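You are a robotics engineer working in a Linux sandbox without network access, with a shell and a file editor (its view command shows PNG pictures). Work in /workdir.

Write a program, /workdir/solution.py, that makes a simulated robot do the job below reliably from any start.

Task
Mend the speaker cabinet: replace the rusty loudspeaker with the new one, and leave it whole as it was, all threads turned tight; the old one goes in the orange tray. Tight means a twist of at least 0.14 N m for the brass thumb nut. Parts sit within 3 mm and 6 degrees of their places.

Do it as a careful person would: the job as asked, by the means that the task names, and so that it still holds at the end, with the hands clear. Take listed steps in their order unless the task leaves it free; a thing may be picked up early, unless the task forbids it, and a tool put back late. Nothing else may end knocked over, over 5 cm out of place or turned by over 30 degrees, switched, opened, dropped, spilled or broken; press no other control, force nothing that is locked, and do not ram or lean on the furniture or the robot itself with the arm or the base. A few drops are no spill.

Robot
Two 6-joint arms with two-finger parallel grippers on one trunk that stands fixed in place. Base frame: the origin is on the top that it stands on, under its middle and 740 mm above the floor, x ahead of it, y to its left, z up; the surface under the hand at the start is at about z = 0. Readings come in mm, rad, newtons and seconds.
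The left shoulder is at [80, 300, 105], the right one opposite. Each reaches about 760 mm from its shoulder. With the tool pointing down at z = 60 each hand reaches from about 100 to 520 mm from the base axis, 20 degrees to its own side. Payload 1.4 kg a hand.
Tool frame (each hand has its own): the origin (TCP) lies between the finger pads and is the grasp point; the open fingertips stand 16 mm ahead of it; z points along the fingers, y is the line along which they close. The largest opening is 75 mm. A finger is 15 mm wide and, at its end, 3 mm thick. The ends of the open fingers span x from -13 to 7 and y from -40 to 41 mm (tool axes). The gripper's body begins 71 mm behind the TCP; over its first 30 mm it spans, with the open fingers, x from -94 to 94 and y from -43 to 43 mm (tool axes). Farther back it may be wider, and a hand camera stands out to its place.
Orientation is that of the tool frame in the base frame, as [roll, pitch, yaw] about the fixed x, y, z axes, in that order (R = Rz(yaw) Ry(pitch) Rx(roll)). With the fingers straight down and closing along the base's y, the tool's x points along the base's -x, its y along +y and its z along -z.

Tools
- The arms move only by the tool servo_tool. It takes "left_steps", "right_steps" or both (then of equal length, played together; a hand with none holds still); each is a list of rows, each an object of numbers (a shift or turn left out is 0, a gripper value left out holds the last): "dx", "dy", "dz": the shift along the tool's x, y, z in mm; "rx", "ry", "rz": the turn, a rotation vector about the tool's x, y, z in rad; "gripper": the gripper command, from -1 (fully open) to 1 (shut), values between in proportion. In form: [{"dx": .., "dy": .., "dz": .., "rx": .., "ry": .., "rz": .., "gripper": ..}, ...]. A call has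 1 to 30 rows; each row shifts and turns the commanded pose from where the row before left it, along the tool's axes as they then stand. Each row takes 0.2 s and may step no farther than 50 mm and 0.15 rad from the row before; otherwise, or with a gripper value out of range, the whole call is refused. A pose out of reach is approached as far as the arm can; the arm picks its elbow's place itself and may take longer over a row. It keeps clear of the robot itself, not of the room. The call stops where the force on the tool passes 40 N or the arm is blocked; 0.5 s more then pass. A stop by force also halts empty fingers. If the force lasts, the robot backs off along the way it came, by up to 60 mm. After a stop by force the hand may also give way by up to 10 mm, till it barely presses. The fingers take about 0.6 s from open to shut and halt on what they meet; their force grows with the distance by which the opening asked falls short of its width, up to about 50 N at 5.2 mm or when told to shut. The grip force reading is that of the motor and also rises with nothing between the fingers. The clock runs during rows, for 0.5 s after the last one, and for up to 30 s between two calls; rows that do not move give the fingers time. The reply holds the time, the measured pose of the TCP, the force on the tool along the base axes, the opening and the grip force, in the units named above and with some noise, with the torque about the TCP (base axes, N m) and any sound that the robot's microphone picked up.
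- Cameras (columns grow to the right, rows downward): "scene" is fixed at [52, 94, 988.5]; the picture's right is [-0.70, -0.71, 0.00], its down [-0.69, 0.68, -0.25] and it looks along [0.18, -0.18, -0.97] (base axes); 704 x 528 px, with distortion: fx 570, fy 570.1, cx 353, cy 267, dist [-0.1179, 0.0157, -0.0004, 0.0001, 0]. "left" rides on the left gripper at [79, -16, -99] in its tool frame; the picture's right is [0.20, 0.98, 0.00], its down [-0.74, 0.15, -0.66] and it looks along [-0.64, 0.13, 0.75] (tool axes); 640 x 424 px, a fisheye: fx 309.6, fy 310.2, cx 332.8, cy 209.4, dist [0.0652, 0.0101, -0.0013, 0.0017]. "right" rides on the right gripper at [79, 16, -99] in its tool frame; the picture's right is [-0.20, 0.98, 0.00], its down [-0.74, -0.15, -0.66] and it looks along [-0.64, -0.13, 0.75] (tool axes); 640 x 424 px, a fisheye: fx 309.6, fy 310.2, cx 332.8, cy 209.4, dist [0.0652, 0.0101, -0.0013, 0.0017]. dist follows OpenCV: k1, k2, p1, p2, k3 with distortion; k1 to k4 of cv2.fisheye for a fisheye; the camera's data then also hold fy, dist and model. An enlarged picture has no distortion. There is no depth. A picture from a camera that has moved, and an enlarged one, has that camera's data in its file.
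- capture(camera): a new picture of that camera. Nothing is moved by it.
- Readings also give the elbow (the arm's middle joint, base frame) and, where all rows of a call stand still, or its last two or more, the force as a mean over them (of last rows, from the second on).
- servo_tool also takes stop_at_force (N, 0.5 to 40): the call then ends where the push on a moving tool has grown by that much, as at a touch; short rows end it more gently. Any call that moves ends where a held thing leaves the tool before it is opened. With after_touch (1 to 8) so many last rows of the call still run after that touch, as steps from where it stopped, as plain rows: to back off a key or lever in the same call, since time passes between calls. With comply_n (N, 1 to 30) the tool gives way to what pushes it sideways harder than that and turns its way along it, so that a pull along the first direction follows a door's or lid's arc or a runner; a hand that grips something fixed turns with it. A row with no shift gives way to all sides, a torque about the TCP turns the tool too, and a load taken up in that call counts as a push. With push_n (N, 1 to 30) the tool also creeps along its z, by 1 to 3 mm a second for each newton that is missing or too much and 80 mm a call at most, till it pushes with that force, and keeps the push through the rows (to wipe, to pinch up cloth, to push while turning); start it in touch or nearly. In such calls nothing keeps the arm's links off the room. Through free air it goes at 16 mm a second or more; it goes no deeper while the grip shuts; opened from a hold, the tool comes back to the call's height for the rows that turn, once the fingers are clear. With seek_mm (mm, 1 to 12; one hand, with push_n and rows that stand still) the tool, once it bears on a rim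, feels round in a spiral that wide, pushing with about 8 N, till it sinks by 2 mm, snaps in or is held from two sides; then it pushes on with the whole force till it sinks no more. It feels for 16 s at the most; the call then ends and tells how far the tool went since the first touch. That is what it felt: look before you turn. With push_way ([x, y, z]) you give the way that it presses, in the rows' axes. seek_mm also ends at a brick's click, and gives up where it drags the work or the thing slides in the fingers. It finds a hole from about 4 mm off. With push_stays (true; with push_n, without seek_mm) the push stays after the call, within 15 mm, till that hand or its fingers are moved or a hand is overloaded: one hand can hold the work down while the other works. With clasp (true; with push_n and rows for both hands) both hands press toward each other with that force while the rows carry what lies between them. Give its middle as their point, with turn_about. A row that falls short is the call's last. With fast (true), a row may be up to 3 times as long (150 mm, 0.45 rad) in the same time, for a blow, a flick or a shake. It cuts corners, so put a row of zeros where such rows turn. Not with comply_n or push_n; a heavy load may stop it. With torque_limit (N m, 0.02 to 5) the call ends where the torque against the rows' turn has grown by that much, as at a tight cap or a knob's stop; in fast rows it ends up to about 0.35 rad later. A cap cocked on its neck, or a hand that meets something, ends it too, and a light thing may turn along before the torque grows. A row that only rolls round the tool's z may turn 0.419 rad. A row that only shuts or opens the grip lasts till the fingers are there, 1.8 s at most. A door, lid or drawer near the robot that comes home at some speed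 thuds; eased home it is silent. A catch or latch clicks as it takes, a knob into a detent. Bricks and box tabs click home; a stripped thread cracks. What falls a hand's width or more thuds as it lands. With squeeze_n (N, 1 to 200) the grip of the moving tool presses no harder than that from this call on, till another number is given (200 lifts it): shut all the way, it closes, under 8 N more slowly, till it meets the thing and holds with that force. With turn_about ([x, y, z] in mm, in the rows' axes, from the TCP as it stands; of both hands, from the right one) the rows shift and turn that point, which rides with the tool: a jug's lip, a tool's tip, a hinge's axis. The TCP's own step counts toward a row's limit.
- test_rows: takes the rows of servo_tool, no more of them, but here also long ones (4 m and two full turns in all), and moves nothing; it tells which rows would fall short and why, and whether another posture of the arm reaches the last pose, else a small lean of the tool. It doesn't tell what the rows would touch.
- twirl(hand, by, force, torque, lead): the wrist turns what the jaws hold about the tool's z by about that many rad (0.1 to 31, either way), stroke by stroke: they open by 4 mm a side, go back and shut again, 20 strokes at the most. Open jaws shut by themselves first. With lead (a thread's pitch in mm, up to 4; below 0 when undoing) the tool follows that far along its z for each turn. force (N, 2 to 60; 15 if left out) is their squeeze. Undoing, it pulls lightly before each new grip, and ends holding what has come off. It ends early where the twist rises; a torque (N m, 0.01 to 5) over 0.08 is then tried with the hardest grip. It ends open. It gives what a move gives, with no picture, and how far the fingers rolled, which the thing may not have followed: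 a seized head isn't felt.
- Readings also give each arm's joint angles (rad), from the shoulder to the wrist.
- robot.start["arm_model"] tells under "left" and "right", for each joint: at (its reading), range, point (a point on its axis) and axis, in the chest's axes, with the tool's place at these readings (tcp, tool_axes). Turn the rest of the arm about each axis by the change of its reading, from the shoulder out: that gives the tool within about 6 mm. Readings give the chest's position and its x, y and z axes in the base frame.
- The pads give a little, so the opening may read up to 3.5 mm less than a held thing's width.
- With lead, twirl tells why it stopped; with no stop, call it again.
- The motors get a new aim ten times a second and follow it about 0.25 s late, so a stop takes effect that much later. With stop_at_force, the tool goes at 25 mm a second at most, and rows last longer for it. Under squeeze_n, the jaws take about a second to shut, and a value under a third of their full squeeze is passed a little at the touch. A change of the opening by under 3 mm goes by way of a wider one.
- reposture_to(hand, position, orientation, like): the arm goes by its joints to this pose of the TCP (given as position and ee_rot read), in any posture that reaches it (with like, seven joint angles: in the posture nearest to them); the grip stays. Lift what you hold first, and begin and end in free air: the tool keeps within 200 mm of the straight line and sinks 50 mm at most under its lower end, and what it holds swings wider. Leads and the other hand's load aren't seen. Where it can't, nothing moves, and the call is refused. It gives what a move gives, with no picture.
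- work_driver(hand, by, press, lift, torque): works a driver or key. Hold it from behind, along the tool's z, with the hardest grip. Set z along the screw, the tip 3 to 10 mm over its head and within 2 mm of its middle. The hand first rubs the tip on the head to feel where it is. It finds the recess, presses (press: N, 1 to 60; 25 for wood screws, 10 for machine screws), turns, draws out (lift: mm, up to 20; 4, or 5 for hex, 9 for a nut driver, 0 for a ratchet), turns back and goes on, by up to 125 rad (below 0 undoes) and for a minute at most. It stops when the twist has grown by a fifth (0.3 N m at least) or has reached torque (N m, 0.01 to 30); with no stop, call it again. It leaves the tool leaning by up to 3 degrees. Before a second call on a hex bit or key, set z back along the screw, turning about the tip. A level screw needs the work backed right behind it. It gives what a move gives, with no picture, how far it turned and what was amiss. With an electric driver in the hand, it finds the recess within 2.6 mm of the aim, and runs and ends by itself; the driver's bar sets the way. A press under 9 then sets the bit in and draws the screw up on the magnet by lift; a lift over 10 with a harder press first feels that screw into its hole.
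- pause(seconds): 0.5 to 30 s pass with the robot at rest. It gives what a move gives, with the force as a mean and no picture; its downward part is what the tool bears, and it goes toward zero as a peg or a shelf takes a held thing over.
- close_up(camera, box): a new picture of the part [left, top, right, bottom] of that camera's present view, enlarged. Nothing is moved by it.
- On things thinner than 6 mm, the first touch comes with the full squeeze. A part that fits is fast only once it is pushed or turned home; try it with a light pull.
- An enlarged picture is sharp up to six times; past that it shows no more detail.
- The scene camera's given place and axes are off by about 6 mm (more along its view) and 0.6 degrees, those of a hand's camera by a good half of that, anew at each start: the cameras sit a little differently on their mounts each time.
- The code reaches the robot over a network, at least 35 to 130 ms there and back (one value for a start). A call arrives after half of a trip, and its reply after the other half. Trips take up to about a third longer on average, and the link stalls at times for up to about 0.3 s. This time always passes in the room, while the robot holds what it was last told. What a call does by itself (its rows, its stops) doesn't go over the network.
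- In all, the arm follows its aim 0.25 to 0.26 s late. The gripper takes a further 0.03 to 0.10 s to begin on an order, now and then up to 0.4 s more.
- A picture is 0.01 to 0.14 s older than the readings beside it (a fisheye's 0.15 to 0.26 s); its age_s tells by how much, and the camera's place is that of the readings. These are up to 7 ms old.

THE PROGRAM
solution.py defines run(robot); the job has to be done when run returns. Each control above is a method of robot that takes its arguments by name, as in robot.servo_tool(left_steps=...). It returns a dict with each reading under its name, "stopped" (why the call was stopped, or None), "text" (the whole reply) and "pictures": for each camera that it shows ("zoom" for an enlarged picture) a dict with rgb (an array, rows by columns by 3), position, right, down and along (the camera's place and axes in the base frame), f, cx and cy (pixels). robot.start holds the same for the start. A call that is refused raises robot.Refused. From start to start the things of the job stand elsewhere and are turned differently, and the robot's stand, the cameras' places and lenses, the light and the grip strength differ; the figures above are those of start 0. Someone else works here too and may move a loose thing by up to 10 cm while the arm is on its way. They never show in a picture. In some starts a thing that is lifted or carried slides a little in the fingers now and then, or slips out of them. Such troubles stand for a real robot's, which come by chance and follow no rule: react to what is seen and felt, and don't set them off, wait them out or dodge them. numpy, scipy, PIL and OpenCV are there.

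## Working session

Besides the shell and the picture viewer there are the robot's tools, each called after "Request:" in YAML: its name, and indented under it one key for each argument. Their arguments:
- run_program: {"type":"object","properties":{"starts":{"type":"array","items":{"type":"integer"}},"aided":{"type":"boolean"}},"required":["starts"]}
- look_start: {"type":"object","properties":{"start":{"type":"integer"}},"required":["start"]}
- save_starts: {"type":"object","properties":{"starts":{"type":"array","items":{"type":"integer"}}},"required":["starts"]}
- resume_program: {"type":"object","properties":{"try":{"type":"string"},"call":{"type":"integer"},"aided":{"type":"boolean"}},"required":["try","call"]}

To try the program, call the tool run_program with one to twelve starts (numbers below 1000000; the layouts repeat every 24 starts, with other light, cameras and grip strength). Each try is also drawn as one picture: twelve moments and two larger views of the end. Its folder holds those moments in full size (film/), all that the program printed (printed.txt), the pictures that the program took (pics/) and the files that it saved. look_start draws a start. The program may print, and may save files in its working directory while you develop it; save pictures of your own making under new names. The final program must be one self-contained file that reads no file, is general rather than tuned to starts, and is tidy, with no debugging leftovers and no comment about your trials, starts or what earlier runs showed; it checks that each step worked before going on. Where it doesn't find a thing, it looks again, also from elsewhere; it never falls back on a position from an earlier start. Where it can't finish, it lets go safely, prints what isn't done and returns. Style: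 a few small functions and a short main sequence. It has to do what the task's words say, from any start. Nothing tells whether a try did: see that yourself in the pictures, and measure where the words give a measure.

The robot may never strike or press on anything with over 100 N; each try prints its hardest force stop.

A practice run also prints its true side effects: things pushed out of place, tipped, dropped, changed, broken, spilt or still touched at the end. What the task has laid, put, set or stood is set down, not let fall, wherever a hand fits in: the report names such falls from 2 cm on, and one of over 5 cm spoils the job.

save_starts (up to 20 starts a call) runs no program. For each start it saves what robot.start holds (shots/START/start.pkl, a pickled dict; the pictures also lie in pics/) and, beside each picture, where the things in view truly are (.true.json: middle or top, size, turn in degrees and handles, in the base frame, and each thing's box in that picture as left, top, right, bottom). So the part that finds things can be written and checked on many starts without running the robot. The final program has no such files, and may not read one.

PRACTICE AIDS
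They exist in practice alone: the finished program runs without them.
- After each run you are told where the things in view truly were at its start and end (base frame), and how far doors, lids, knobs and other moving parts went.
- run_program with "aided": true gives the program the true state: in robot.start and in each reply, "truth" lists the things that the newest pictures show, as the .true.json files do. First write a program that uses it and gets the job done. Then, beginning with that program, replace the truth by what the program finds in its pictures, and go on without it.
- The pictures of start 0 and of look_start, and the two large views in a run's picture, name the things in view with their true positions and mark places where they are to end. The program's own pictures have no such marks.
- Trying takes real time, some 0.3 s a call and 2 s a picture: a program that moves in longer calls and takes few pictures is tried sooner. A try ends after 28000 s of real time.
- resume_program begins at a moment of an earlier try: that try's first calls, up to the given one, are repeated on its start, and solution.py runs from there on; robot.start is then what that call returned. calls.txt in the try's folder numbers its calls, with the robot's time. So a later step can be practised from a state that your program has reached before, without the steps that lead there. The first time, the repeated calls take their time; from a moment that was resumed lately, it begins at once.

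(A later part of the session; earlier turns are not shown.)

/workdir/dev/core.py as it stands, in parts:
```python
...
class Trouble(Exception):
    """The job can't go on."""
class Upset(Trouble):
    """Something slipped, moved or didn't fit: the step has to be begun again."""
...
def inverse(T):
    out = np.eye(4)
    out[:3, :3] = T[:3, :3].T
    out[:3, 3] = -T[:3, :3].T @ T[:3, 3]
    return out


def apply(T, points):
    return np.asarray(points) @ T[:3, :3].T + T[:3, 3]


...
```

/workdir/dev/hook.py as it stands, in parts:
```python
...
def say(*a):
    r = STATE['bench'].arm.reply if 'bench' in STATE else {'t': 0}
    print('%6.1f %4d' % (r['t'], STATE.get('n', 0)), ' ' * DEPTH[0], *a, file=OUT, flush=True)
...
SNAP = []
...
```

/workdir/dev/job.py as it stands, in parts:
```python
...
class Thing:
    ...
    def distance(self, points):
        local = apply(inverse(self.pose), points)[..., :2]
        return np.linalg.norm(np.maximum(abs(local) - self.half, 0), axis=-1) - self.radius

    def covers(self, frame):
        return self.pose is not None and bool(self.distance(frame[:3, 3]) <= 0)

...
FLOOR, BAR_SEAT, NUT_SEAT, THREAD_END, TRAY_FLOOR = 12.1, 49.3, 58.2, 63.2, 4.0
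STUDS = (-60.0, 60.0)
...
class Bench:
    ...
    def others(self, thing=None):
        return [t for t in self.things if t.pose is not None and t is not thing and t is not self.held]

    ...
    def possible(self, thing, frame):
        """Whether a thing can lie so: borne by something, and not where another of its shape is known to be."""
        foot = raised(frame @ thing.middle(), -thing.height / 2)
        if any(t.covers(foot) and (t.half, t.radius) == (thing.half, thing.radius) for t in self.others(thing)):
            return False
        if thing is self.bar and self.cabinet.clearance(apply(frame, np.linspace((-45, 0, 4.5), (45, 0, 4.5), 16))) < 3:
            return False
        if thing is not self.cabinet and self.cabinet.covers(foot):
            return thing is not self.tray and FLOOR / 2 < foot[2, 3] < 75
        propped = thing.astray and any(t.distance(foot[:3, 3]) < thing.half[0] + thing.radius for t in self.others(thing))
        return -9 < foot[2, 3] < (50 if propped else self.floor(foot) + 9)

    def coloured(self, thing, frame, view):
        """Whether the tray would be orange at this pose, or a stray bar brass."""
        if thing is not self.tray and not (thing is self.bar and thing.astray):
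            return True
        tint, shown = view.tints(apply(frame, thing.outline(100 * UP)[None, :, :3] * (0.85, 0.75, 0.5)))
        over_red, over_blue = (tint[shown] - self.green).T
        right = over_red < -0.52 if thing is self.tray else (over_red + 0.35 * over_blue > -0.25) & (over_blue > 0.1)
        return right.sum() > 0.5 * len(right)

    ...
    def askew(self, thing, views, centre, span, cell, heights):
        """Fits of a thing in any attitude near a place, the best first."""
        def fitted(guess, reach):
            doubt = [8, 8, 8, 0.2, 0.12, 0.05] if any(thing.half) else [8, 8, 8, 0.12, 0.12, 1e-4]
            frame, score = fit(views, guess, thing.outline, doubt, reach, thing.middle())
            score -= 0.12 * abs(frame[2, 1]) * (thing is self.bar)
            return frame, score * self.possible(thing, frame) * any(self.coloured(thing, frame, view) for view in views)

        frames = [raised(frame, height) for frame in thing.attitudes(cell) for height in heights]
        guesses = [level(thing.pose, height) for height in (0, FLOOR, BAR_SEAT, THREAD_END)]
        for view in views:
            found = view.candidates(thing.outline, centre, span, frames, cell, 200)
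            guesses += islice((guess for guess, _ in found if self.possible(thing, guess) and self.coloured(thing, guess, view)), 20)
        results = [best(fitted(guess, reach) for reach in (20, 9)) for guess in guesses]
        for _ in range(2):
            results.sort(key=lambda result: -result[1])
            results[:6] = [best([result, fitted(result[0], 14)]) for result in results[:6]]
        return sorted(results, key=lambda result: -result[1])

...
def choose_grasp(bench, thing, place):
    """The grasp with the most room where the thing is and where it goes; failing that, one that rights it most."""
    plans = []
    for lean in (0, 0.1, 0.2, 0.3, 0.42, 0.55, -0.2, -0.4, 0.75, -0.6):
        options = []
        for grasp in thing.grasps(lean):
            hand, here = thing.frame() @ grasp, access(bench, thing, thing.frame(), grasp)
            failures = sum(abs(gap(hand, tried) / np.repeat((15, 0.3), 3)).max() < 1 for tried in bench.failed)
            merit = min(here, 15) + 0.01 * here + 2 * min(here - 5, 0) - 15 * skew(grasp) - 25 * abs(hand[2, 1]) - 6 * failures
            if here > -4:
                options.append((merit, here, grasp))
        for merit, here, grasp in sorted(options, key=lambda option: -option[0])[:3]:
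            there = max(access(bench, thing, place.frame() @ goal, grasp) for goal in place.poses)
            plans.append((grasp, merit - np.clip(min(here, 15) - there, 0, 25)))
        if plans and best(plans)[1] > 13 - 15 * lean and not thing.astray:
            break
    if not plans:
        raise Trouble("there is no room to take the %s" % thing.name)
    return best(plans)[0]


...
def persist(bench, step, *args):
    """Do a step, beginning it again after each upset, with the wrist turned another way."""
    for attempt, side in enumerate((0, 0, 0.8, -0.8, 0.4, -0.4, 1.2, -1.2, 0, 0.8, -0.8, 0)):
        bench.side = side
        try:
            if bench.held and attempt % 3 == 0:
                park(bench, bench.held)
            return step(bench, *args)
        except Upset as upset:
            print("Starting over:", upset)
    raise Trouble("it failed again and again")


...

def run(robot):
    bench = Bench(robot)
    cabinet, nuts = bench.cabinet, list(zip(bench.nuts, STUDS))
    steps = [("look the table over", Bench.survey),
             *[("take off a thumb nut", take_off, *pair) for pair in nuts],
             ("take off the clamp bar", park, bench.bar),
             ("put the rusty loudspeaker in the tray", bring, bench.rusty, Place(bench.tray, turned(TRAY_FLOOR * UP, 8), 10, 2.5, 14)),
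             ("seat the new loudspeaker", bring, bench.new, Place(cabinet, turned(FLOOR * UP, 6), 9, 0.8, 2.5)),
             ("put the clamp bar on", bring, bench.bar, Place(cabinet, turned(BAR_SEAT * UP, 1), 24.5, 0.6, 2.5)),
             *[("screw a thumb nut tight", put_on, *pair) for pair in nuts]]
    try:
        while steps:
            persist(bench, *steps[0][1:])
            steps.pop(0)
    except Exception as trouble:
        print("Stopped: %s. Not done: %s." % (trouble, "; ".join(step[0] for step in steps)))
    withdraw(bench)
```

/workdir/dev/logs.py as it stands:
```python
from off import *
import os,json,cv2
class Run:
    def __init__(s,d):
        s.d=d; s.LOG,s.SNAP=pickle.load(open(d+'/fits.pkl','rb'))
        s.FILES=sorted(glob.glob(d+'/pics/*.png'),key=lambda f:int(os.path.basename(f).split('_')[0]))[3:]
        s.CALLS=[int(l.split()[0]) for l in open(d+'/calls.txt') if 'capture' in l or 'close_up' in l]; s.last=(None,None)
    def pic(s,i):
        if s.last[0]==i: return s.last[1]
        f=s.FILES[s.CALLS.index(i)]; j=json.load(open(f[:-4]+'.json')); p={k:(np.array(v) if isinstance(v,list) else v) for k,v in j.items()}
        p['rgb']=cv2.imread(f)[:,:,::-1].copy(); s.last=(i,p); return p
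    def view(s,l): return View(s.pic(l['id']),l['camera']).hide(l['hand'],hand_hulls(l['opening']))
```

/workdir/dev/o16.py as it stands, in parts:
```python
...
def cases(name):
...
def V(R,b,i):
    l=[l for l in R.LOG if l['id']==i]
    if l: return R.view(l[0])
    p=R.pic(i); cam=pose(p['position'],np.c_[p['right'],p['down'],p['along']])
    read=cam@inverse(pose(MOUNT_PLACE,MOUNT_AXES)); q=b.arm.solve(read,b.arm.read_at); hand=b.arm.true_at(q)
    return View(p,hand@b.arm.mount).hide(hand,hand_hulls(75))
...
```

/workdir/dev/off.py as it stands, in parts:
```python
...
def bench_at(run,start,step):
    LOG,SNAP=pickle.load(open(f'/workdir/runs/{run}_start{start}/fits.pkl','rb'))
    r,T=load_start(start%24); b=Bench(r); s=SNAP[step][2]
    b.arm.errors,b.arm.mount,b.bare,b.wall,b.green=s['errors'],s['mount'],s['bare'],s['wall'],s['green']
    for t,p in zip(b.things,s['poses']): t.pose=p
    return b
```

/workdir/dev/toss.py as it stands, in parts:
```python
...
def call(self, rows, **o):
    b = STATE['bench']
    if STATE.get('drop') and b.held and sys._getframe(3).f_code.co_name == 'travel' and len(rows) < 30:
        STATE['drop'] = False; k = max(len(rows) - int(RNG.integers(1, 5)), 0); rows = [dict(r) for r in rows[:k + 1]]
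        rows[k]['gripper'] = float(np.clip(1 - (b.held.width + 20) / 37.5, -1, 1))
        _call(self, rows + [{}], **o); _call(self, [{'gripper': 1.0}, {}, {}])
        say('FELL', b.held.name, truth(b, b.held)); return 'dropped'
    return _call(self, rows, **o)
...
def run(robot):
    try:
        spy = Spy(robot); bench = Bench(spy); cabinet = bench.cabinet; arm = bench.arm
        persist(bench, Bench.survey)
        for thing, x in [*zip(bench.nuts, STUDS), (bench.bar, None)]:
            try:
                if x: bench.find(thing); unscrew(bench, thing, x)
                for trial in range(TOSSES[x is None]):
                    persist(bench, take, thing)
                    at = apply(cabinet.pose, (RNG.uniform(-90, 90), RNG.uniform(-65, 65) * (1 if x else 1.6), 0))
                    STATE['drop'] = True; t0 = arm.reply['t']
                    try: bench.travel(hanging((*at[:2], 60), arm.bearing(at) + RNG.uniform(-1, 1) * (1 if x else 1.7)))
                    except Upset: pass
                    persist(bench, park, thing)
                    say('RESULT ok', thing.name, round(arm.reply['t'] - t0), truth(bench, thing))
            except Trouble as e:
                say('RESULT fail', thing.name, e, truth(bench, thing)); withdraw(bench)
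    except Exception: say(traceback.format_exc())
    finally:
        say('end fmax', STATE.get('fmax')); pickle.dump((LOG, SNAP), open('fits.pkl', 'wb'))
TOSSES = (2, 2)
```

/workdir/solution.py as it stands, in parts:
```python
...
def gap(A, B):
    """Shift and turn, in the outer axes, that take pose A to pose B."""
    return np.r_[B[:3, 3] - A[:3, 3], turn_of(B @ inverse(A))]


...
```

```bash
cd /workdir/dev; python3 - <<'E'
j=open('job.py').read()
def rep(s,a,b,n=1):
    assert s.count(a)==n,(a,s.count(a)); return s.replace(a,b)
j=rep(j,"for height in (0, FLOOR, BAR_SEAT, THREAD_END)]","for height in (0, FLOOR, BAR_SEAT, THREAD_END) if thing.pose is not None]")
j=rep(j,"(over_red + 0.35 * over_blue > -0.25) & (over_blue > 0.1)","(abs(over_red + 0.35 * over_blue + 0.18) < 0.07) & (over_blue > 0.1)")
j=rep(j,'raise Trouble("there is no room to take','raise Upset("there is no room to take')
open('job.py','w').write(j)
E
cat > o17.py <<'E'
from o16 import *
k=0
for d,R,snap,pairs,truth in cases('thumb nut'):
    k+=1
    if k%2!=int(sys.argv[1]) or not pairs: continue
    b=bench_at(d.split('/')[-1][:3],int(d.split('start')[-1]),snap); S=R.SNAP[snap][2]
    for t,a in zip(b.things,S['astray']): t.astray=a
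    t=[n for n in b.nuts if n.astray][-1]
    views=[V(R,b,i) for i in pairs[0]]
    hand=views[1].camera@inverse(b.arm.mount); t0=time.time()
    r=b.askew(t,views,apply(hand,(-35,0,0))*(1,1,0),120,t.cell,t.height/2+np.array([0,15,32,52]))
    top=[]
    for f,s in r:
        if s>0.45 and len(top)<3 and all(np.linalg.norm(gap(f,o)[:2])>15 for o,_ in top): top.append((f,s))
    print(d[-8:],[x[0] for x in truth],['%s %.2f%s'%(apply(f,(0,0,6.5)).round(),s,'*' if min(np.linalg.norm(apply(f,(0,0,6.5))-x[0]) for x in truth)<12 else '') for f,s in top],round(time.time()-t0),flush=True)
E
export OMP_NUM_THREADS=1; (timeout 560 python3 o17.py 0 > /tmp/a.txt 2>&1 & timeout 560 python3 o17.py 1 > /tmp/b.txt 2>&1; wait); sort /tmp/a.txt /tmp/b.txt | sed 's/\.0\b//g; s/.*start//'
```

```text
4 [[286, -94, 7], [435, -176, 20]] ['[ 484. -222.   15.] 0.63', '[ 439. -225.   26.] 0.62', '[ 447. -137.   54.] 0.59'] 8
4 [[370, -67, 18], [409, -181, 64]] ['[374. -66.  14.] 0.75*', '[ 331. -162.   26.] 0.69', '[ 365. -107.   55.] 0.48'] 7
4 [[454, -42, 18], [409, -181, 64]] ['[455. -40.  15.] 0.87*', '[ 379. -109.   40.] 0.66', '[ 378. -141.   47.] 0.66'] 7
7 [[248, -318, 65], [267, -418, 64]] ['[ 250. -319.   63.] 0.85*', '[ 277. -431.   55.] 0.81', '[ 229. -351.   26.] 0.62'] 7
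7 [[313, -392, 18], [267, -418, 64]] ['[ 317. -395.   13.] 0.83*', '[ 230. -350.   24.] 0.53', '[ 277. -429.   55.] 0.53'] 7
7 [[375, -334, 7], [314, -379, 18]] ['[ 316. -380.   18.] 0.89*', '[ 298. -362.   53.] 0.47'] 7
10 [[263, -360, 26], [319, -421, 64]] ['[ 331. -428.   56.] 0.85', '[ 264. -359.   29.] 0.77*', '[ 270. -364.   23.] 0.69*'] 8
10 [[263, -361, 26], [373, -330, 21]] ['[ 356. -183.   21.] 0.72', '[ 266. -360.   25.] 0.70*', '[ 364. -204.   16.] 0.69'] 8
10 [[314, -364, 65], [373, -330, 21]] ['[ 318. -366.   63.] 0.93*', '[ 376. -331.   23.] 0.67*', '[ 329. -471.   15.] 0.64'] 8
10 [[346, -283, 22], [319, -421, 64]] ['[ 352. -281.   15.] 0.78*', '[ 348. -285.   20.] 0.67*', '[ 346. -207.   37.] 0.66'] 8
13 [[279, -361, 18], [307, -359, 64]] ['[ 280. -362.   19.] 0.94*', '[ 292. -285.   18.] 0.55', '[ 330. -374.   40.] 0.49'] 8
13 [[296, -381, 18], [307, -359, 64]] ['[ 298. -384.   15.] 0.86*', '[ 285. -314.   28.] 0.63', '[ 343. -377.   36.] 0.51'] 8
13 [[315, -372, 18], [362, -348, 21]] ['[ 363. -350.   21.] 0.91*', '[ 356. -349.   30.] 0.61*', '[ 381. -247.   29.] 0.56'] 8
13 [[357, -459, 7], [362, -348, 21]] ['[ 364. -349.   24.] 0.80*', '[ 347. -344.   41.] 0.71', '[ 340. -343.   49.] 0.69'] 8
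16 [[208, -32, 18], [207, -34, 31]] ['[ 284. -140.   29.] 0.59', '[213. -16.  16.] 0.59', '[130. -86.  15.] 0.58'] 8
16 [[208, -32, 18], [211, -107, 65]] ['[ 211. -106.   61.] 0.94*', '[ 191. -138.   26.] 0.57', '[ 268. -187.   18.] 0.46'] 8
16 [[218, -31, 18], [225, -173, 64]] ['[344.  46.  29.] 0.66', '[ 241. -110.   28.] 0.62', '[ 189. -140.   32.] 0.61'] 7
16 [[236, -43, 18], [225, -173, 64]] ['[235. -42.  14.] 0.84*', '[ 190. -141.   30.] 0.62', '[216.  40.   7.] 0.51'] 7
19 [[221, -324, 22], [270, -351, 64]] ['[ 226. -328.   16.] 0.84*', '[ 245. -304.   33.] 0.63', '[ 281. -356.   56.] 0.56'] 7
19 [[252, -363, 24], [262, -349, 64]] ['[ 252. -363.   25.] 0.83*', '[ 244. -272.   29.] 0.60', '[ 240. -302.   32.] 0.59'] 7
19 [[385, -320, 7], [210, -293, 24]] ['[ 374. -318.   15.] 0.97', '[ 213. -295.   22.] 0.74*', '[ 239. -305.   29.] 0.61'] 7
19 [[385, -320, 7], [329, -271, 23]] ['[ 314. -282.   70.] 0.79', '[ 350. -137.   25.] 0.68', '[ 348. -156.   26.] 0.68'] 7
22 [[326, -317, 18], [251, -413, 64]] ['[ 316. -425.   28.] 0.66', '[ 238. -369.   25.] 0.66', '[ 274. -322.   21.] 0.58'] 8
22 [[328, -318, 22], [251, -413, 64]] ['[ 329. -320.   23.] 0.80*', '[ 262. -429.   55.] 0.64', '[ 299. -282.   69.] 0.63'] 7
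22 [[352, -218, 7], [258, -442, 18]] ['[ 257. -444.   22.] 0.70*', '[ 229. -454.   22.] 0.65', '[ 242. -338.   30.] 0.63'] 7
22 [[352, -218, 7], [294, -420, 22]] ['[ 296. -422.   25.] 0.72*', '[ 290. -444.   36.] 0.62', '[ 349. -288.   29.] 0.60'] 7
26 [[192, -300, 18], [227, -408, 64]] ['[ 194. -302.   18.] 0.84*', '[ 209. -363.   25.] 0.64', '[ 211. -333.   27.] 0.60'] 6
26 [[241, -327, 65], [227, -408, 64]] ['[ 242. -328.   65.] 0.87*', '[ 212. -331.   27.] 0.56', '[ 260. -454.   24.] 0.55'] 6
26 [[358, -351, 7], [299, -283, 20]] ['[ 301. -283.   18.] 0.75*', '[ 290. -278.   39.] 0.54'] 6
26 [[359, -350, 7], [261, -295, 18]] ['[ 350. -349.   14.] 0.92*', '[ 299. -203.   29.] 0.65', '[ 305. -162.   23.] 0.61'] 6
33 [[353, -327, 20], [316, -421, 64]] ['[ 360. -367.   57.] 0.85', '[ 359. -316.   19.] 0.78', '[ 311. -313.   14.] 0.68'] 6
33 [[364, -378, 18], [316, -421, 64]] ['[ 372. -368.   17.] 0.88', '[ 275. -326.   62.] 0.74', '[ 361. -361.   32.] 0.60'] 7
```

```bash
cd /workdir/dev; python3 - <<'E'
j=open('job.py').read()
def rep(s,a,b,n=1):
    assert s.count(a)==n,(a,s.count(a)); return s.replace(a,b)
j=rep(j,"if any(t.covers(foot) and (t.half, t.radius) == (thing.half, thing.radius) for t in self.others(thing)):",
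        "if any(t.distance(foot[:3, 3]) < 0.6 * t.radius and t.height == thing.height for t in self.others(thing)):")
open('job.py','w').write(j)
t=open('toss.py').read()
t=rep(t,"                    persist(bench, take, thing)\n","                    if arm.reply['t'] > (700, 1100, 1350)[[*STUDS, None].index(x)]: break\n                    persist(bench, take, thing)\n")
t=rep(t,"TOSSES = (2, 2)","TOSSES = (4, 2)")
t=rep(t,"    b = STATE['bench']\n","    b = STATE['bench']\n    if self.reply['t'] > 1600: raise SystemError('time cap')\n")
t=rep(t,"    except Exception: say(traceback.format_exc())","    except Exception: say(traceback.format_exc()[-900:])")
t=rep(t,"def run(robot):\n","def run(robot):\n    import sys, io; sys.stdout = io.StringIO()\n")
open('toss.py','w').write(t)
E
./mk core.py job.py hook.py toss.py && timeout 300 python3 smoke.py | tail -5; cat smoke.py
```

```text
import runpy,os,sys
sys.path.insert(0,'/workdir/dev')
from r1 import load_start
r,T=load_start(0)
class R:
    start=r.start
    class Refused(Exception): pass
    def servo_tool(s,**k): raise KeyboardInterrupt
os.makedirs('/tmp/smoke',exist_ok=True); os.chdir('/tmp/smoke')
try: runpy.run_path('/workdir/solution.py')['run'](R())
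except KeyboardInterrupt: print('reached first call')
```

```bash
cd /workdir/dev; sed -i '/sys.stdout = io.StringIO()/d' toss.py; ./mk core.py job.py hook.py toss.py && sed -i 's/print("Starting over:", upset)/pass/' ../solution.py && timeout 300 python3 smoke.py | tail -5
```

```text
reached first call
```

Request:
run_program:
  starts: [2,5,8,11,14,17,20,23,27,30,36,39]
  aided: true

```text
start 2: the program ran to its end; ended at 1460 s after 1009 calls; force stops 0; side effects: none; picture: runs/031_start2/film.png
truly, at the start (base frame, mm): speaker cabinet middle [234.0, -351.0, 36.0], turned -97.0 degrees; new loudspeaker middle [207.0, -583.0, 19.0], turned -92.0 degrees; clamp bar middle [234.0, -351.0, 53.0], turned -97.0 degrees; brass thumb nut middle [241.0, -292.0, 64.0], turned -97.0 degrees; brass thumb nut middle [227.0, -411.0, 64.0], turned -97.0 degrees; rusty loudspeaker middle [234.0, -351.0, 30.0], turned -97.0 degrees; orange tray top [235.0, -153.0, 4.0], turned -90.0 degrees; loudspeaker leaflet middle [535.0, -303.0, 133.0], turned -89.0 degrees; valve radio chassis middle [250.0, 270.0, 44.0], turned -90.0 degrees; valve chassis leaflet middle [584.0, 270.0, 133.0], turned -90.0 degrees; orange tray middle [235.0, -153.0, 13.0], turned -90.0 degrees; green coil middle [426.0, 50.0, 36.0], turned -65.0 degrees; purple coil middle [362.0, 50.0, 36.0], turned -80.0 degrees; fuse plug middle [298.0, 50.0, 23.0], turned -90.0 degrees; yellow coil middle [426.0, -20.0, 36.0], turned -110.0 degrees; black fluted knob middle [362.0, -20.0, 30.0], turned -90.0 degrees
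truly, at the end (base frame, mm): speaker cabinet middle [238.0, -349.0, 36.0], turned -99.0 degrees; new loudspeaker middle [207.0, -583.0, 19.0], turned -92.0 degrees; clamp bar middle [238.0, -349.0, 54.0], turned -99.0 degrees; brass thumb nut middle [258.0, -392.0, 23.0], turned 53.0 degrees; brass thumb nut middle [359.0, -374.0, 7.0], turned 96.0 degrees; rusty loudspeaker middle [238.0, -349.0, 30.0], turned -99.0 degrees; orange tray top [235.0, -153.0, 4.0], turned -90.0 degrees; valve radio chassis middle [250.0, 270.0, 44.0], turned -90.0 degrees; loudspeaker leaflet middle [535.0, -303.0, 133.0], turned -89.0 degrees; valve chassis leaflet middle [584.0, 270.0, 133.0], turned -90.0 degrees; orange tray middle [235.0, -153.0, 13.0], turned -90.0 degrees; green coil middle [426.0, 50.0, 36.0], turned -65.0 degrees; purple coil middle [362.0, 50.0, 36.0], turned -80.0 degrees; fuse plug middle [298.0, 50.0, 23.0], turned -90.0 degrees; dial bulb middle [234.0, 50.0, 27.0], turned -90.0 degrees; coil block middle [300.0, 15.0, 10.0], turned -90.0 degrees

start 5: the program ran to its end; ended at 1328 s after 898 calls; force stops 0; side effects: none; picture: runs/031_start5/film.png
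truly, at the start (base frame, mm): speaker cabinet middle [364.0, -401.0, 36.0], turned -77.0 degrees; new loudspeaker middle [145.0, -564.0, 19.0], turned 173.0 degrees; clamp bar middle [364.0, -401.0, 53.0], turned -77.0 degrees; brass thumb nut middle [350.0, -342.0, 64.0], turned -77.0 degrees; brass thumb nut middle [378.0, -459.0, 64.0], turned -77.0 degrees; rusty loudspeaker middle [364.0, -401.0, 30.0], turned -77.0 degrees; orange tray top [235.0, -153.0, 4.0], turned -90.0 degrees; valve radio chassis middle [250.0, 270.0, 44.0], turned -90.0 degrees; valve chassis leaflet middle [584.0, 270.0, 133.0], turned -90.0 degrees; loudspeaker leaflet middle [584.0, -340.0, 133.0], turned -90.0 degrees; orange tray middle [235.0, -153.0, 13.0], turned -90.0 degrees; green coil middle [426.0, 50.0, 36.0], turned -65.0 degrees; purple coil middle [362.0, 50.0, 36.0], turned -80.0 degrees; fuse plug middle [298.0, 50.0, 23.0], turned -90.0 degrees; yellow coil middle [426.0, -20.0, 36.0], turned -110.0 degrees; black fluted knob middle [362.0, -20.0, 30.0], turned -90.0 degrees
truly, at the end (base frame, mm): speaker cabinet middle [365.0, -400.0, 36.0], turned -77.0 degrees; new loudspeaker middle [145.0, -564.0, 19.0], turned 173.0 degrees; clamp bar middle [248.0, -511.0, 5.0], turned -48.0 degrees; brass thumb nut middle [429.0, -432.0, 18.0], turned 21.0 degrees; brass thumb nut middle [242.0, -415.0, 7.0], turned -9.0 degrees; rusty loudspeaker middle [365.0, -400.0, 30.0], turned -77.0 degrees; orange tray top [235.0, -153.0, 4.0], turned -90.0 degrees; valve radio chassis middle [250.0, 270.0, 44.0], turned -90.0 degrees; valve chassis leaflet middle [584.0, 270.0, 133.0], turned -90.0 degrees; green coil middle [426.0, 50.0, 36.0], turned -65.0 degrees;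 purple coil middle [362.0, 50.0, 36.0], turned -80.0 degrees; fuse plug middle [298.0, 50.0, 23.0], turned -90.0 degrees; dial bulb middle [234.0, 50.0, 27.0], turned -90.0 degrees; coil block middle [300.0, 15.0, 10.0], turned -90.0 degrees; yellow coil middle [426.0, -20.0, 36.0], turned -110.0 degrees; black fluted knob middle [362.0, -20.0, 30.0], turned -90.0 degrees

start 8: the program ran to its end; ended at 1350 s after 988 calls; force stops 0; side effects: none; picture: runs/031_start8/film.png
truly, at the start (base frame, mm): speaker cabinet middle [386.0, -307.0, 36.0], turned -97.0 degrees; new loudspeaker middle [150.0, -505.0, 19.0], turned -53.0 degrees; clamp bar middle [386.0, -307.0, 53.0], turned -97.0 degrees; brass thumb nut middle [393.0, -247.0, 64.0], turned -97.0 degrees; brass thumb nut middle [379.0, -366.0, 64.0], turned -97.0 degrees; rusty loudspeaker middle [386.0, -307.0, 30.0], turned -97.0 degrees; orange tray top [285.0, -103.0, 4.0], turned -90.0 degrees; valve radio chassis middle [300.0, 320.0, 44.0], turned -90.0 degrees; purple coil middle [412.0, 100.0, 36.0], turned -80.0 degrees; loudspeaker leaflet middle [614.0, -334.0, 133.0], turned -90.0 degrees; fuse plug middle [348.0, 100.0, 23.0], turned -90.0 degrees; green coil middle [476.0, 100.0, 36.0], turned -65.0 degrees; valve chassis leaflet middle [634.0, 320.0, 133.0], turned -90.0 degrees; dial bulb middle [284.0, 100.0, 27.0], turned -90.0 degrees; orange tray middle [285.0, -103.0, 13.0], turned -90.0 degrees; coil block middle [350.0, 65.0, 10.0], turned -90.0 degrees
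truly, at the end (base frame, mm): speaker cabinet middle [388.0, -306.0, 36.0], turned -97.0 degrees; new loudspeaker middle [150.0, -505.0, 19.0], turned -53.0 degrees; clamp bar middle [365.0, -461.0, 5.0], turned 172.0 degrees; brass thumb nut middle [402.0, -234.0, 21.0], turned -144.0 degrees; brass thumb nut middle [268.0, -237.0, 7.0], turned 158.0 degrees; rusty loudspeaker middle [388.0, -306.0, 30.0], turned -97.0 degrees; orange tray top [285.0, -103.0, 4.0], turned -90.0 degrees; valve radio chassis middle [300.0, 320.0, 44.0], turned -90.0 degrees; purple coil middle [412.0, 100.0, 36.0], turned -80.0 degrees; fuse plug middle [348.0, 100.0, 23.0], turned -90.0 degrees; green coil middle [476.0, 100.0, 36.0], turned -65.0 degrees; valve chassis leaflet middle [634.0, 320.0, 133.0], turned -90.0 degrees; dial bulb middle [284.0, 100.0, 27.0], turned -90.0 degrees; loudspeaker leaflet middle [614.0, -334.0, 133.0], turned -90.0 degrees; coil block middle [350.0, 65.0, 10.0], turned -90.0 degrees; brown fluted knob middle [220.0, 100.0, 30.0], turned -90.0 degrees

start 11: the program ran to its end; ended at 1387 s after 973 calls; force stops 0; side effects: none; picture: runs/031_start11/film.png
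truly, at the start (base frame, mm): speaker cabinet middle [367.0, -338.0, 36.0], turned -101.0 degrees; new loudspeaker middle [183.0, -535.0, 19.0], turned -128.0 degrees; clamp bar middle [367.0, -338.0, 53.0], turned -101.0 degrees; brass thumb nut middle [378.0, -279.0, 64.0], turned -101.0 degrees; brass thumb nut middle [356.0, -397.0, 64.0], turned -101.0 degrees; rusty loudspeaker middle [367.0, -338.0, 30.0], turned -101.0 degrees; orange tray top [285.0, -103.0, 4.0], turned -90.0 degrees; valve radio chassis middle [300.0, 320.0, 44.0], turned -90.0 degrees; loudspeaker leaflet middle [596.0, -314.0, 133.0], turned -88.0 degrees; purple coil middle [412.0, 100.0, 36.0], turned -80.0 degrees; fuse plug middle [348.0, 100.0, 23.0], turned -90.0 degrees; green coil middle [476.0, 100.0, 36.0], turned -65.0 degrees; valve chassis leaflet middle [634.0, 320.0, 133.0], turned -90.0 degrees; dial bulb middle [284.0, 100.0, 27.0], turned -90.0 degrees; orange tray middle [285.0, -103.0, 13.0], turned -90.0 degrees; coil block middle [350.0, 65.0, 10.0], turned -90.0 degrees
truly, at the end (base frame, mm): speaker cabinet middle [367.0, -339.0, 36.0], turned -101.0 degrees; new loudspeaker middle [183.0, -535.0, 19.0], turned -128.0 degrees; clamp bar middle [340.0, -490.0, 5.0], turned 169.0 degrees; brass thumb nut middle [365.0, -267.0, 18.0], turned 124.0 degrees; rusty loudspeaker middle [367.0, -339.0, 30.0], turned -101.0 degrees; orange tray top [285.0, -103.0, 4.0], turned -90.0 degrees; valve radio chassis middle [300.0, 320.0, 44.0], turned -90.0 degrees; purple coil middle [412.0, 100.0, 36.0], turned -80.0 degrees; fuse plug middle [348.0, 100.0, 23.0], turned -90.0 degrees; green coil middle [476.0, 100.0, 36.0], turned -65.0 degrees; valve chassis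 leaflet middle [634.0, 320.0, 133.0], turned -90.0 degrees; dial bulb middle [284.0, 100.0, 27.0], turned -90.0 degrees; coil block middle [350.0, 65.0, 10.0], turned -90.0 degrees; brown fluted knob middle [220.0, 100.0, 30.0], turned -90.0 degrees; black fluted knob middle [412.0, 30.0, 30.0], turned -90.0 degrees; loudspeaker leaflet middle [596.0, -314.0, 133.0], turned -88.0 degrees

start 14: the program ran to its end; ended at 1347 s after 933 calls; force stops 0; side effects: none; picture: runs/031_start14/film.png
truly, at the start (base frame, mm): speaker cabinet middle [242.0, -102.0, 36.0], turned -86.0 degrees; new loudspeaker middle [276.0, -350.0, 19.0], turned 91.0 degrees; clamp bar middle [242.0, -102.0, 53.0], turned -86.0 degrees; brass thumb nut middle [237.0, -42.0, 64.0], turned -86.0 degrees; brass thumb nut middle [246.0, -162.0, 64.0], turned -86.0 degrees; rusty loudspeaker middle [242.0, -102.0, 30.0], turned -86.0 degrees; orange tray top [285.0, 97.0, 4.0], turned -90.0 degrees; purple coil middle [412.0, 300.0, 36.0], turned -80.0 degrees; fuse plug middle [348.0, 300.0, 23.0], turned -90.0 degrees; green coil middle [476.0, 300.0, 36.0], turned -65.0 degrees; black fluted knob middle [412.0, 230.0, 30.0], turned -90.0 degrees; voltage plug middle [348.0, 230.0, 23.0], turned -90.0 degrees; yellow coil middle [476.0, 230.0, 36.0], turned -110.0 degrees; coil block middle [350.0, 265.0, 10.0], turned -90.0 degrees; dial bulb middle [284.0, 300.0, 27.0], turned -90.0 degrees; dial bulb middle [284.0, 230.0, 27.0], turned -90.0 degrees
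truly, at the end (base frame, mm): speaker cabinet middle [239.0, -103.0, 36.0], turned -85.0 degrees; new loudspeaker middle [280.0, -353.0, 19.0], turned 92.0 degrees; clamp bar middle [259.0, -255.0, 5.0], turned -175.0 degrees; brass thumb nut middle [116.0, -127.0, 7.0], turned -150.0 degrees; brass thumb nut middle [375.0, -164.0, 7.0], turned 77.0 degrees; rusty loudspeaker middle [239.0, -103.0, 30.0], turned -85.0 degrees; orange tray top [285.0, 97.0, 4.0], turned -90.0 degrees; purple coil middle [412.0, 300.0, 36.0], turned -80.0 degrees; fuse plug middle [348.0, 300.0, 23.0], turned -90.0 degrees; green coil middle [476.0, 300.0, 36.0], turned -65.0 degrees; black fluted knob middle [412.0, 230.0, 30.0], turned -90.0 degrees; voltage plug middle [348.0, 230.0, 23.0], turned -90.0 degrees; yellow coil middle [476.0, 230.0, 36.0], turned -110.0 degrees; coil block middle [350.0, 265.0, 10.0], turned -90.0 degrees; dial bulb middle [284.0, 300.0, 27.0], turned -90.0 degrees; dial bulb middle [284.0, 230.0, 27.0], turned -90.0 degrees

start 17: the program ran to its end; ended at 1475 s after 1055 calls; force stops 0; side effects: none; picture: runs/031_start17/film.png
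truly, at the start (base frame, mm): speaker cabinet middle [315.0, -316.0, 36.0], turned -83.0 degrees; new loudspeaker middle [234.0, -508.0, 19.0], turned -116.0 degrees; clamp bar middle [315.0, -316.0, 53.0], turned -83.0 degrees; brass thumb nut middle [307.0, -257.0, 64.0], turned -83.0 degrees; brass thumb nut middle [323.0, -376.0, 64.0], turned -83.0 degrees; rusty loudspeaker middle [315.0, -316.0, 30.0], turned -83.0 degrees; orange tray top [235.0, -103.0, 4.0], turned -90.0 degrees; loudspeaker leaflet middle [531.0, -363.0, 133.0], turned -93.0 degrees; valve radio chassis middle [250.0, 320.0, 44.0], turned -90.0 degrees; valve chassis leaflet middle [584.0, 320.0, 133.0], turned -90.0 degrees; green coil middle [426.0, 100.0, 36.0], turned -65.0 degrees; purple coil middle [362.0, 100.0, 36.0], turned -80.0 degrees; fuse plug middle [298.0, 100.0, 23.0], turned -90.0 degrees; dial bulb middle [234.0, 100.0, 27.0], turned -90.0 degrees; coil block middle [300.0, 65.0, 10.0], turned -90.0 degrees; yellow coil middle [426.0, 30.0, 36.0], turned -110.0 degrees
truly, at the end (base frame, mm):

start 20: the program ran to its end; ended at 1365 s after 909 calls; force stops 0; side effects: none; picture: runs/031_start20/film.png
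truly, at the start (base frame, mm): speaker cabinet middle [331.0, -190.0, 36.0], turned -89.0 degrees; new loudspeaker middle [178.0, -434.0, 19.0], turned -74.0 degrees; clamp bar middle [331.0, -190.0, 53.0], turned -89.0 degrees; brass thumb nut middle [330.0, -130.0, 64.0], turned -89.0 degrees; brass thumb nut middle [332.0, -250.0, 64.0], turned -89.0 degrees; rusty loudspeaker middle [331.0, -190.0, 30.0], turned -89.0 degrees; orange tray top [285.0, -3.0, 4.0], turned -90.0 degrees; purple coil middle [412.0, 200.0, 36.0], turned -80.0 degrees; fuse plug middle [348.0, 200.0, 23.0], turned -90.0 degrees; green coil middle [476.0, 200.0, 36.0], turned -65.0 degrees; loudspeaker leaflet middle [573.0, -288.0, 133.0], turned -85.0 degrees; valve radio chassis middle [300.0, 420.0, 44.0], turned -90.0 degrees; dial bulb middle [284.0, 200.0, 27.0], turned -90.0 degrees; coil block middle [350.0, 165.0, 10.0], turned -90.0 degrees; black fluted knob middle [412.0, 130.0, 30.0], turned -90.0 degrees; voltage plug middle [348.0, 130.0, 23.0], turned -90.0 degrees
truly, at the end (base frame, mm): speaker cabinet middle [331.0, -190.0, 36.0], turned -90.0 degrees; new loudspeaker middle [178.0, -434.0, 19.0], turned -74.0 degrees; clamp bar middle [331.0, -190.0, 54.0], turned -89.0 degrees; brass thumb nut middle [387.0, -169.0, 18.0], turned 159.0 degrees; brass thumb nut middle [387.0, -226.0, 24.0], turned -9.0 degrees; rusty loudspeaker middle [331.0, -190.0, 30.0], turned -90.0 degrees; orange tray top [285.0, -3.0, 4.0], turned -90.0 degrees; purple coil middle [412.0, 200.0, 36.0], turned -80.0 degrees; fuse plug middle [348.0, 200.0, 23.0], turned -90.0 degrees; green coil middle [476.0, 200.0, 36.0], turned -65.0 degrees; valve radio chassis middle [300.0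, 420.0, 44.0], turned -90.0 degrees; dial bulb middle [284.0, 200.0, 27.0], turned -90.0 degrees; coil block middle [350.0, 165.0, 10.0], turned -90.0 degrees; black fluted knob middle [412.0, 130.0, 30.0], turned -90.0 degrees; voltage plug middle [348.0, 130.0, 23.0], turned -90.0 degrees; yellow coil middle [476.0, 130.0, 36.0], turned -110.0 degrees

start 23: the program ran to its end; ended at 1333 s after 930 calls; force stops 0; side effects: none; picture: runs/031_start23/film.png
truly, at the start (base frame, mm): speaker cabinet middle [314.0, -97.0, 36.0], turned -84.0 degrees; new loudspeaker middle [269.0, -332.0, 19.0], turned -131.0 degrees; clamp bar middle [314.0, -97.0, 53.0], turned -84.0 degrees; brass thumb nut middle [308.0, -38.0, 64.0], turned -84.0 degrees; brass thumb nut middle [320.0, -157.0, 64.0], turned -84.0 degrees; rusty loudspeaker middle [314.0, -97.0, 30.0], turned -84.0 degrees; orange tray top [285.0, 97.0, 4.0], turned -90.0 degrees; purple coil middle [412.0, 300.0, 36.0], turned -80.0 degrees; fuse plug middle [348.0, 300.0, 23.0], turned -90.0 degrees; green coil middle [476.0, 300.0, 36.0], turned -65.0 degrees; black fluted knob middle [412.0, 230.0, 30.0], turned -90.0 degrees; voltage plug middle [348.0, 230.0, 23.0], turned -90.0 degrees; yellow coil middle [476.0, 230.0, 36.0], turned -110.0 degrees; coil block middle [350.0, 265.0, 10.0], turned -90.0 degrees; dial bulb middle [284.0, 300.0, 27.0], turned -90.0 degrees; dial bulb middle [284.0, 230.0, 27.0], turned -90.0 degrees
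truly, at the end (base frame, mm): speaker cabinet middle [315.0, -97.0, 36.0], turned -85.0 degrees; new loudspeaker middle [269.0, -332.0, 19.0], turned -131.0 degrees; clamp bar middle [377.0, -282.0, 5.0], turned -27.0 degrees; brass thumb nut middle [188.0, -125.0, 7.0], turned 166.0 degrees; brass thumb nut middle [185.0, -62.0, 7.0], turned 130.0 degrees; rusty loudspeaker middle [315.0, -97.0, 30.0], turned -85.0 degrees; orange tray top [285.0, 97.0, 4.0], turned -90.0 degrees; purple coil middle [412.0, 300.0, 36.0], turned -80.0 degrees; fuse plug middle [348.0, 300.0, 23.0], turned -90.0 degrees; green coil middle [476.0, 300.0, 36.0], turned -65.0 degrees; black fluted knob middle [412.0, 230.0, 30.0], turned -90.0 degrees; voltage plug middle [348.0, 230.0, 23.0], turned -90.0 degrees; coil block middle [350.0, 265.0, 10.0], turned -90.0 degrees; yellow coil middle [476.0, 230.0, 36.0], turned -110.0 degrees; dial bulb middle [284.0, 300.0, 27.0], turned -90.0 degrees; dial bulb middle [284.0, 230.0, 27.0], turned -90.0 degrees

start 27: the program ran to its end; ended at 1366 s after 931 calls; force stops 0; side effects: none; picture: runs/031_start27/film.png
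truly, at the start (base frame, mm): speaker cabinet middle [246.0, -111.0, 36.0], turned -86.0 degrees; new loudspeaker middle [250.0, -330.0, 19.0], turned 177.0 degrees; clamp bar middle [246.0, -111.0, 53.0], turned -86.0 degrees; brass thumb nut middle [242.0, -51.0, 64.0], turned -86.0 degrees; brass thumb nut middle [250.0, -171.0, 64.0], turned -86.0 degrees; rusty loudspeaker middle [246.0, -111.0, 30.0], turned -86.0 degrees; orange tray top [285.0, 97.0, 4.0], turned -90.0 degrees; purple coil middle [412.0, 300.0, 36.0], turned -80.0 degrees; fuse plug middle [348.0, 300.0, 23.0], turned -90.0 degrees; green coil middle [476.0, 300.0, 36.0], turned -65.0 degrees; black fluted knob middle [412.0, 230.0, 30.0], turned -90.0 degrees; voltage plug middle [348.0, 230.0, 23.0], turned -90.0 degrees; yellow coil middle [476.0, 230.0, 36.0], turned -110.0 degrees; coil block middle [350.0, 265.0, 10.0], turned -90.0 degrees; dial bulb middle [284.0, 300.0, 27.0], turned -90.0 degrees; dial bulb middle [284.0, 230.0, 27.0], turned -90.0 degrees
truly, at the end (base frame, mm): speaker cabinet middle [246.0, -111.0, 36.0], turned -87.0 degrees; new loudspeaker middle [250.0, -330.0, 19.0], turned 177.0 degrees; clamp bar middle [386.0, -230.0, 5.0], turned -143.0 degrees; brass thumb nut middle [153.0, -129.0, 7.0], turned -133.0 degrees; brass thumb nut middle [376.0, -162.0, 7.0], turned -69.0 degrees; rusty loudspeaker middle [246.0, -111.0, 30.0], turned -87.0 degrees; orange tray top [285.0, 97.0, 4.0], turned -90.0 degrees; purple coil middle [412.0, 300.0, 36.0], turned -80.0 degrees; fuse plug middle [348.0, 300.0, 23.0], turned -90.0 degrees; green coil middle [476.0, 300.0, 36.0], turned -65.0 degrees; black fluted knob middle [412.0, 230.0, 30.0], turned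 -90.0 degrees; voltage plug middle [348.0, 230.0, 23.0], turned -90.0 degrees; coil block middle [350.0, 265.0, 10.0], turned -90.0 degrees; yellow coil middle [476.0, 230.0, 36.0], turned -110.0 degrees; dial bulb middle [284.0, 300.0, 27.0], turned -90.0 degrees; dial bulb middle [284.0, 230.0, 27.0], turned -90.0 degrees

start 30: the program ran to its end; ended at 1392 s after 900 calls; force stops 0; side effects: none; picture: runs/031_start30/film.png
truly, at the start (base frame, mm): speaker cabinet middle [234.0, -111.0, 36.0], turned -81.0 degrees; new loudspeaker middle [340.0, -340.0, 19.0], turned -174.0 degrees; clamp bar middle [234.0, -111.0, 53.0], turned -81.0 degrees; brass thumb nut middle [225.0, -52.0, 64.0], turned -81.0 degrees; brass thumb nut middle [243.0, -171.0, 64.0], turned -81.0 degrees; rusty loudspeaker middle [234.0, -111.0, 30.0], turned -81.0 degrees; orange tray top [285.0, 97.0, 4.0], turned -90.0 degrees; purple coil middle [412.0, 300.0, 36.0], turned -80.0 degrees; fuse plug middle [348.0, 300.0, 23.0], turned -90.0 degrees; green coil middle [476.0, 300.0, 36.0], turned -65.0 degrees; black fluted knob middle [412.0, 230.0, 30.0], turned -90.0 degrees; voltage plug middle [348.0, 230.0, 23.0], turned -90.0 degrees; yellow coil middle [476.0, 230.0, 36.0], turned -110.0 degrees; coil block middle [350.0, 265.0, 10.0], turned -90.0 degrees; dial bulb middle [284.0, 300.0, 27.0], turned -90.0 degrees; dial bulb middle [284.0, 230.0, 27.0], turned -90.0 degrees
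truly, at the end (base frame, mm): speaker cabinet middle [233.0, -112.0, 36.0], turned -82.0 degrees; new loudspeaker middle [340.0, -340.0, 19.0], turned -174.0 degrees; clamp bar middle [362.0, -142.0, 5.0], turned -82.0 degrees; brass thumb nut middle [132.0, -110.0, 7.0], turned -150.0 degrees; brass thumb nut middle [248.0, -51.0, 18.0], turned 122.0 degrees; rusty loudspeaker middle [233.0, -112.0, 30.0], turned -82.0 degrees; orange tray top [285.0, 97.0, 4.0], turned -90.0 degrees; purple coil middle [412.0, 300.0, 36.0], turned -80.0 degrees; fuse plug middle [348.0, 300.0, 23.0], turned -90.0 degrees; green coil middle [476.0, 300.0, 36.0], turned -65.0 degrees; black fluted knob middle [412.0, 230.0, 30.0], turned -90.0 degrees; voltage plug middle [348.0, 230.0, 23.0], turned -90.0 degrees; yellow coil middle [476.0, 230.0, 36.0], turned -110.0 degrees; coil block middle [350.0, 265.0, 10.0], turned -90.0 degrees; dial bulb middle [284.0, 300.0, 27.0], turned -90.0 degrees; dial bulb middle [284.0, 230.0, 27.0], turned -90.0 degrees

start 36: the program ran to its end; ended at 1530 s after 1143 calls; force stops 0; side effects: none; picture: runs/031_start36/film.png
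truly, at the start (base frame, mm): speaker cabinet middle [280.0, -359.0, 36.0], turned -91.0 degrees; new loudspeaker middle [281.0, -553.0, 19.0], turned 26.0 degrees; clamp bar middle [280.0, -359.0, 53.0], turned -91.0 degrees; brass thumb nut middle [281.0, -299.0, 64.0], turned -91.0 degrees; brass thumb nut middle [279.0, -419.0, 64.0], turned -91.0 degrees; rusty loudspeaker middle [280.0, -359.0, 30.0], turned -91.0 degrees; orange tray top [285.0, -153.0, 4.0], turned -90.0 degrees; valve radio chassis middle [300.0, 270.0, 44.0], turned -90.0 degrees; loudspeaker leaflet middle [494.0, -452.0, 133.0], turned -96.0 degrees; orange tray middle [285.0, -153.0, 13.0], turned -90.0 degrees; valve chassis leaflet middle [634.0, 270.0, 133.0], turned -90.0 degrees; purple coil middle [412.0, 50.0, 36.0], turned -80.0 degrees; fuse plug middle [348.0, 50.0, 23.0], turned -90.0 degrees; green coil middle [476.0, 50.0, 36.0], turned -65.0 degrees; dial bulb middle [284.0, 50.0, 27.0], turned -90.0 degrees; black fluted knob middle [412.0, -20.0, 30.0], turned -90.0 degrees
truly, at the end (base frame, mm): speaker cabinet middle [279.0, -358.0, 36.0], turned -91.0 degrees; new loudspeaker middle [281.0, -553.0, 19.0], turned 26.0 degrees; clamp bar middle [129.0, -509.0, 5.0], turned -34.0 degrees; brass thumb nut middle [224.0, -342.0, 21.0], turned 53.0 degrees; brass thumb nut middle [152.0, -455.0, 7.0], turned 29.0 degrees; rusty loudspeaker middle [279.0, -358.0, 30.0], turned -91.0 degrees; orange tray top [285.0, -153.0, 4.0], turned -90.0 degrees; valve radio chassis middle [300.0, 270.0, 44.0], turned -90.0 degrees; valve chassis leaflet middle [634.0, 270.0, 133.0], turned -90.0 degrees; purple coil middle [412.0, 50.0, 36.0], turned -80.0 degrees; fuse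 plug middle [348.0, 50.0, 23.0], turned -90.0 degrees; green coil middle [476.0, 50.0, 36.0], turned -65.0 degrees; dial bulb middle [284.0, 50.0, 27.0], turned -90.0 degrees; coil block middle [350.0, 15.0, 10.0], turned -90.0 degrees; brown fluted knob middle [220.0, 50.0, 30.0], turned -90.0 degrees; black fluted knob middle [412.0, -20.0, 30.0], turned -90.0 degrees

start 39: the program ran to its end; ended at 1467 s after 858 calls; force stops 0; side effects: none; picture: runs/031_start39/film.png
truly, at the start (base frame, mm): speaker cabinet middle [254.0, -156.0, 36.0], turned -116.0 degrees; new loudspeaker middle [238.0, -372.0, 19.0], turned 159.0 degrees; clamp bar middle [254.0, -156.0, 53.0], turned -116.0 degrees; brass thumb nut middle [280.0, -102.0, 64.0], turned -116.0 degrees; brass thumb nut middle [227.0, -209.0, 64.0], turned -116.0 degrees; rusty loudspeaker middle [254.0, -156.0, 30.0], turned -116.0 degrees; orange tray top [285.0, 97.0, 4.0], turned -90.0 degrees; purple coil middle [412.0, 300.0, 36.0], turned -80.0 degrees; fuse plug middle [348.0, 300.0, 23.0], turned -90.0 degrees; green coil middle [476.0, 300.0, 36.0], turned -65.0 degrees; black fluted knob middle [412.0, 230.0, 30.0], turned -90.0 degrees; voltage plug middle [348.0, 230.0, 23.0], turned -90.0 degrees; yellow coil middle [476.0, 230.0, 36.0], turned -110.0 degrees; coil block middle [350.0, 265.0, 10.0], turned -90.0 degrees; dial bulb middle [284.0, 300.0, 27.0], turned -90.0 degrees; dial bulb middle [284.0, 230.0, 27.0], turned -90.0 degrees
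truly, at the end (base frame, mm): speaker cabinet middle [247.0, -153.0, 36.0], turned -120.0 degrees; new loudspeaker middle [238.0, -372.0, 19.0], turned 159.0 degrees; clamp bar middle [355.0, -284.0, 5.0], turned -92.0 degrees; brass thumb nut middle [285.0, -203.0, 22.0], turned 72.0 degrees; brass thumb nut middle [132.0, -54.0, 7.0], turned -93.0 degrees; rusty loudspeaker middle [247.0, -153.0, 30.0], turned -120.0 degrees; orange tray top [285.0, 97.0, 4.0], turned -90.0 degrees; purple coil middle [412.0, 300.0, 36.0], turned -80.0 degrees; fuse plug middle [348.0, 300.0, 23.0], turned -90.0 degrees; green coil middle [476.0, 300.0, 36.0], turned -65.0 degrees; black fluted knob middle [412.0, 230.0, 30.0], turned -90.0 degrees; voltage plug middle [348.0, 230.0, 23.0], turned -90.0 degrees; coil block middle [350.0, 265.0, 10.0], turned -90.0 degrees; yellow coil middle [476.0, 230.0, 36.0], turned -110.0 degrees; dial bulb middle [284.0, 300.0, 27.0], turned -90.0 degrees; dial bulb middle [284.0, 230.0, 27.0], turned -90.0 degrees
```

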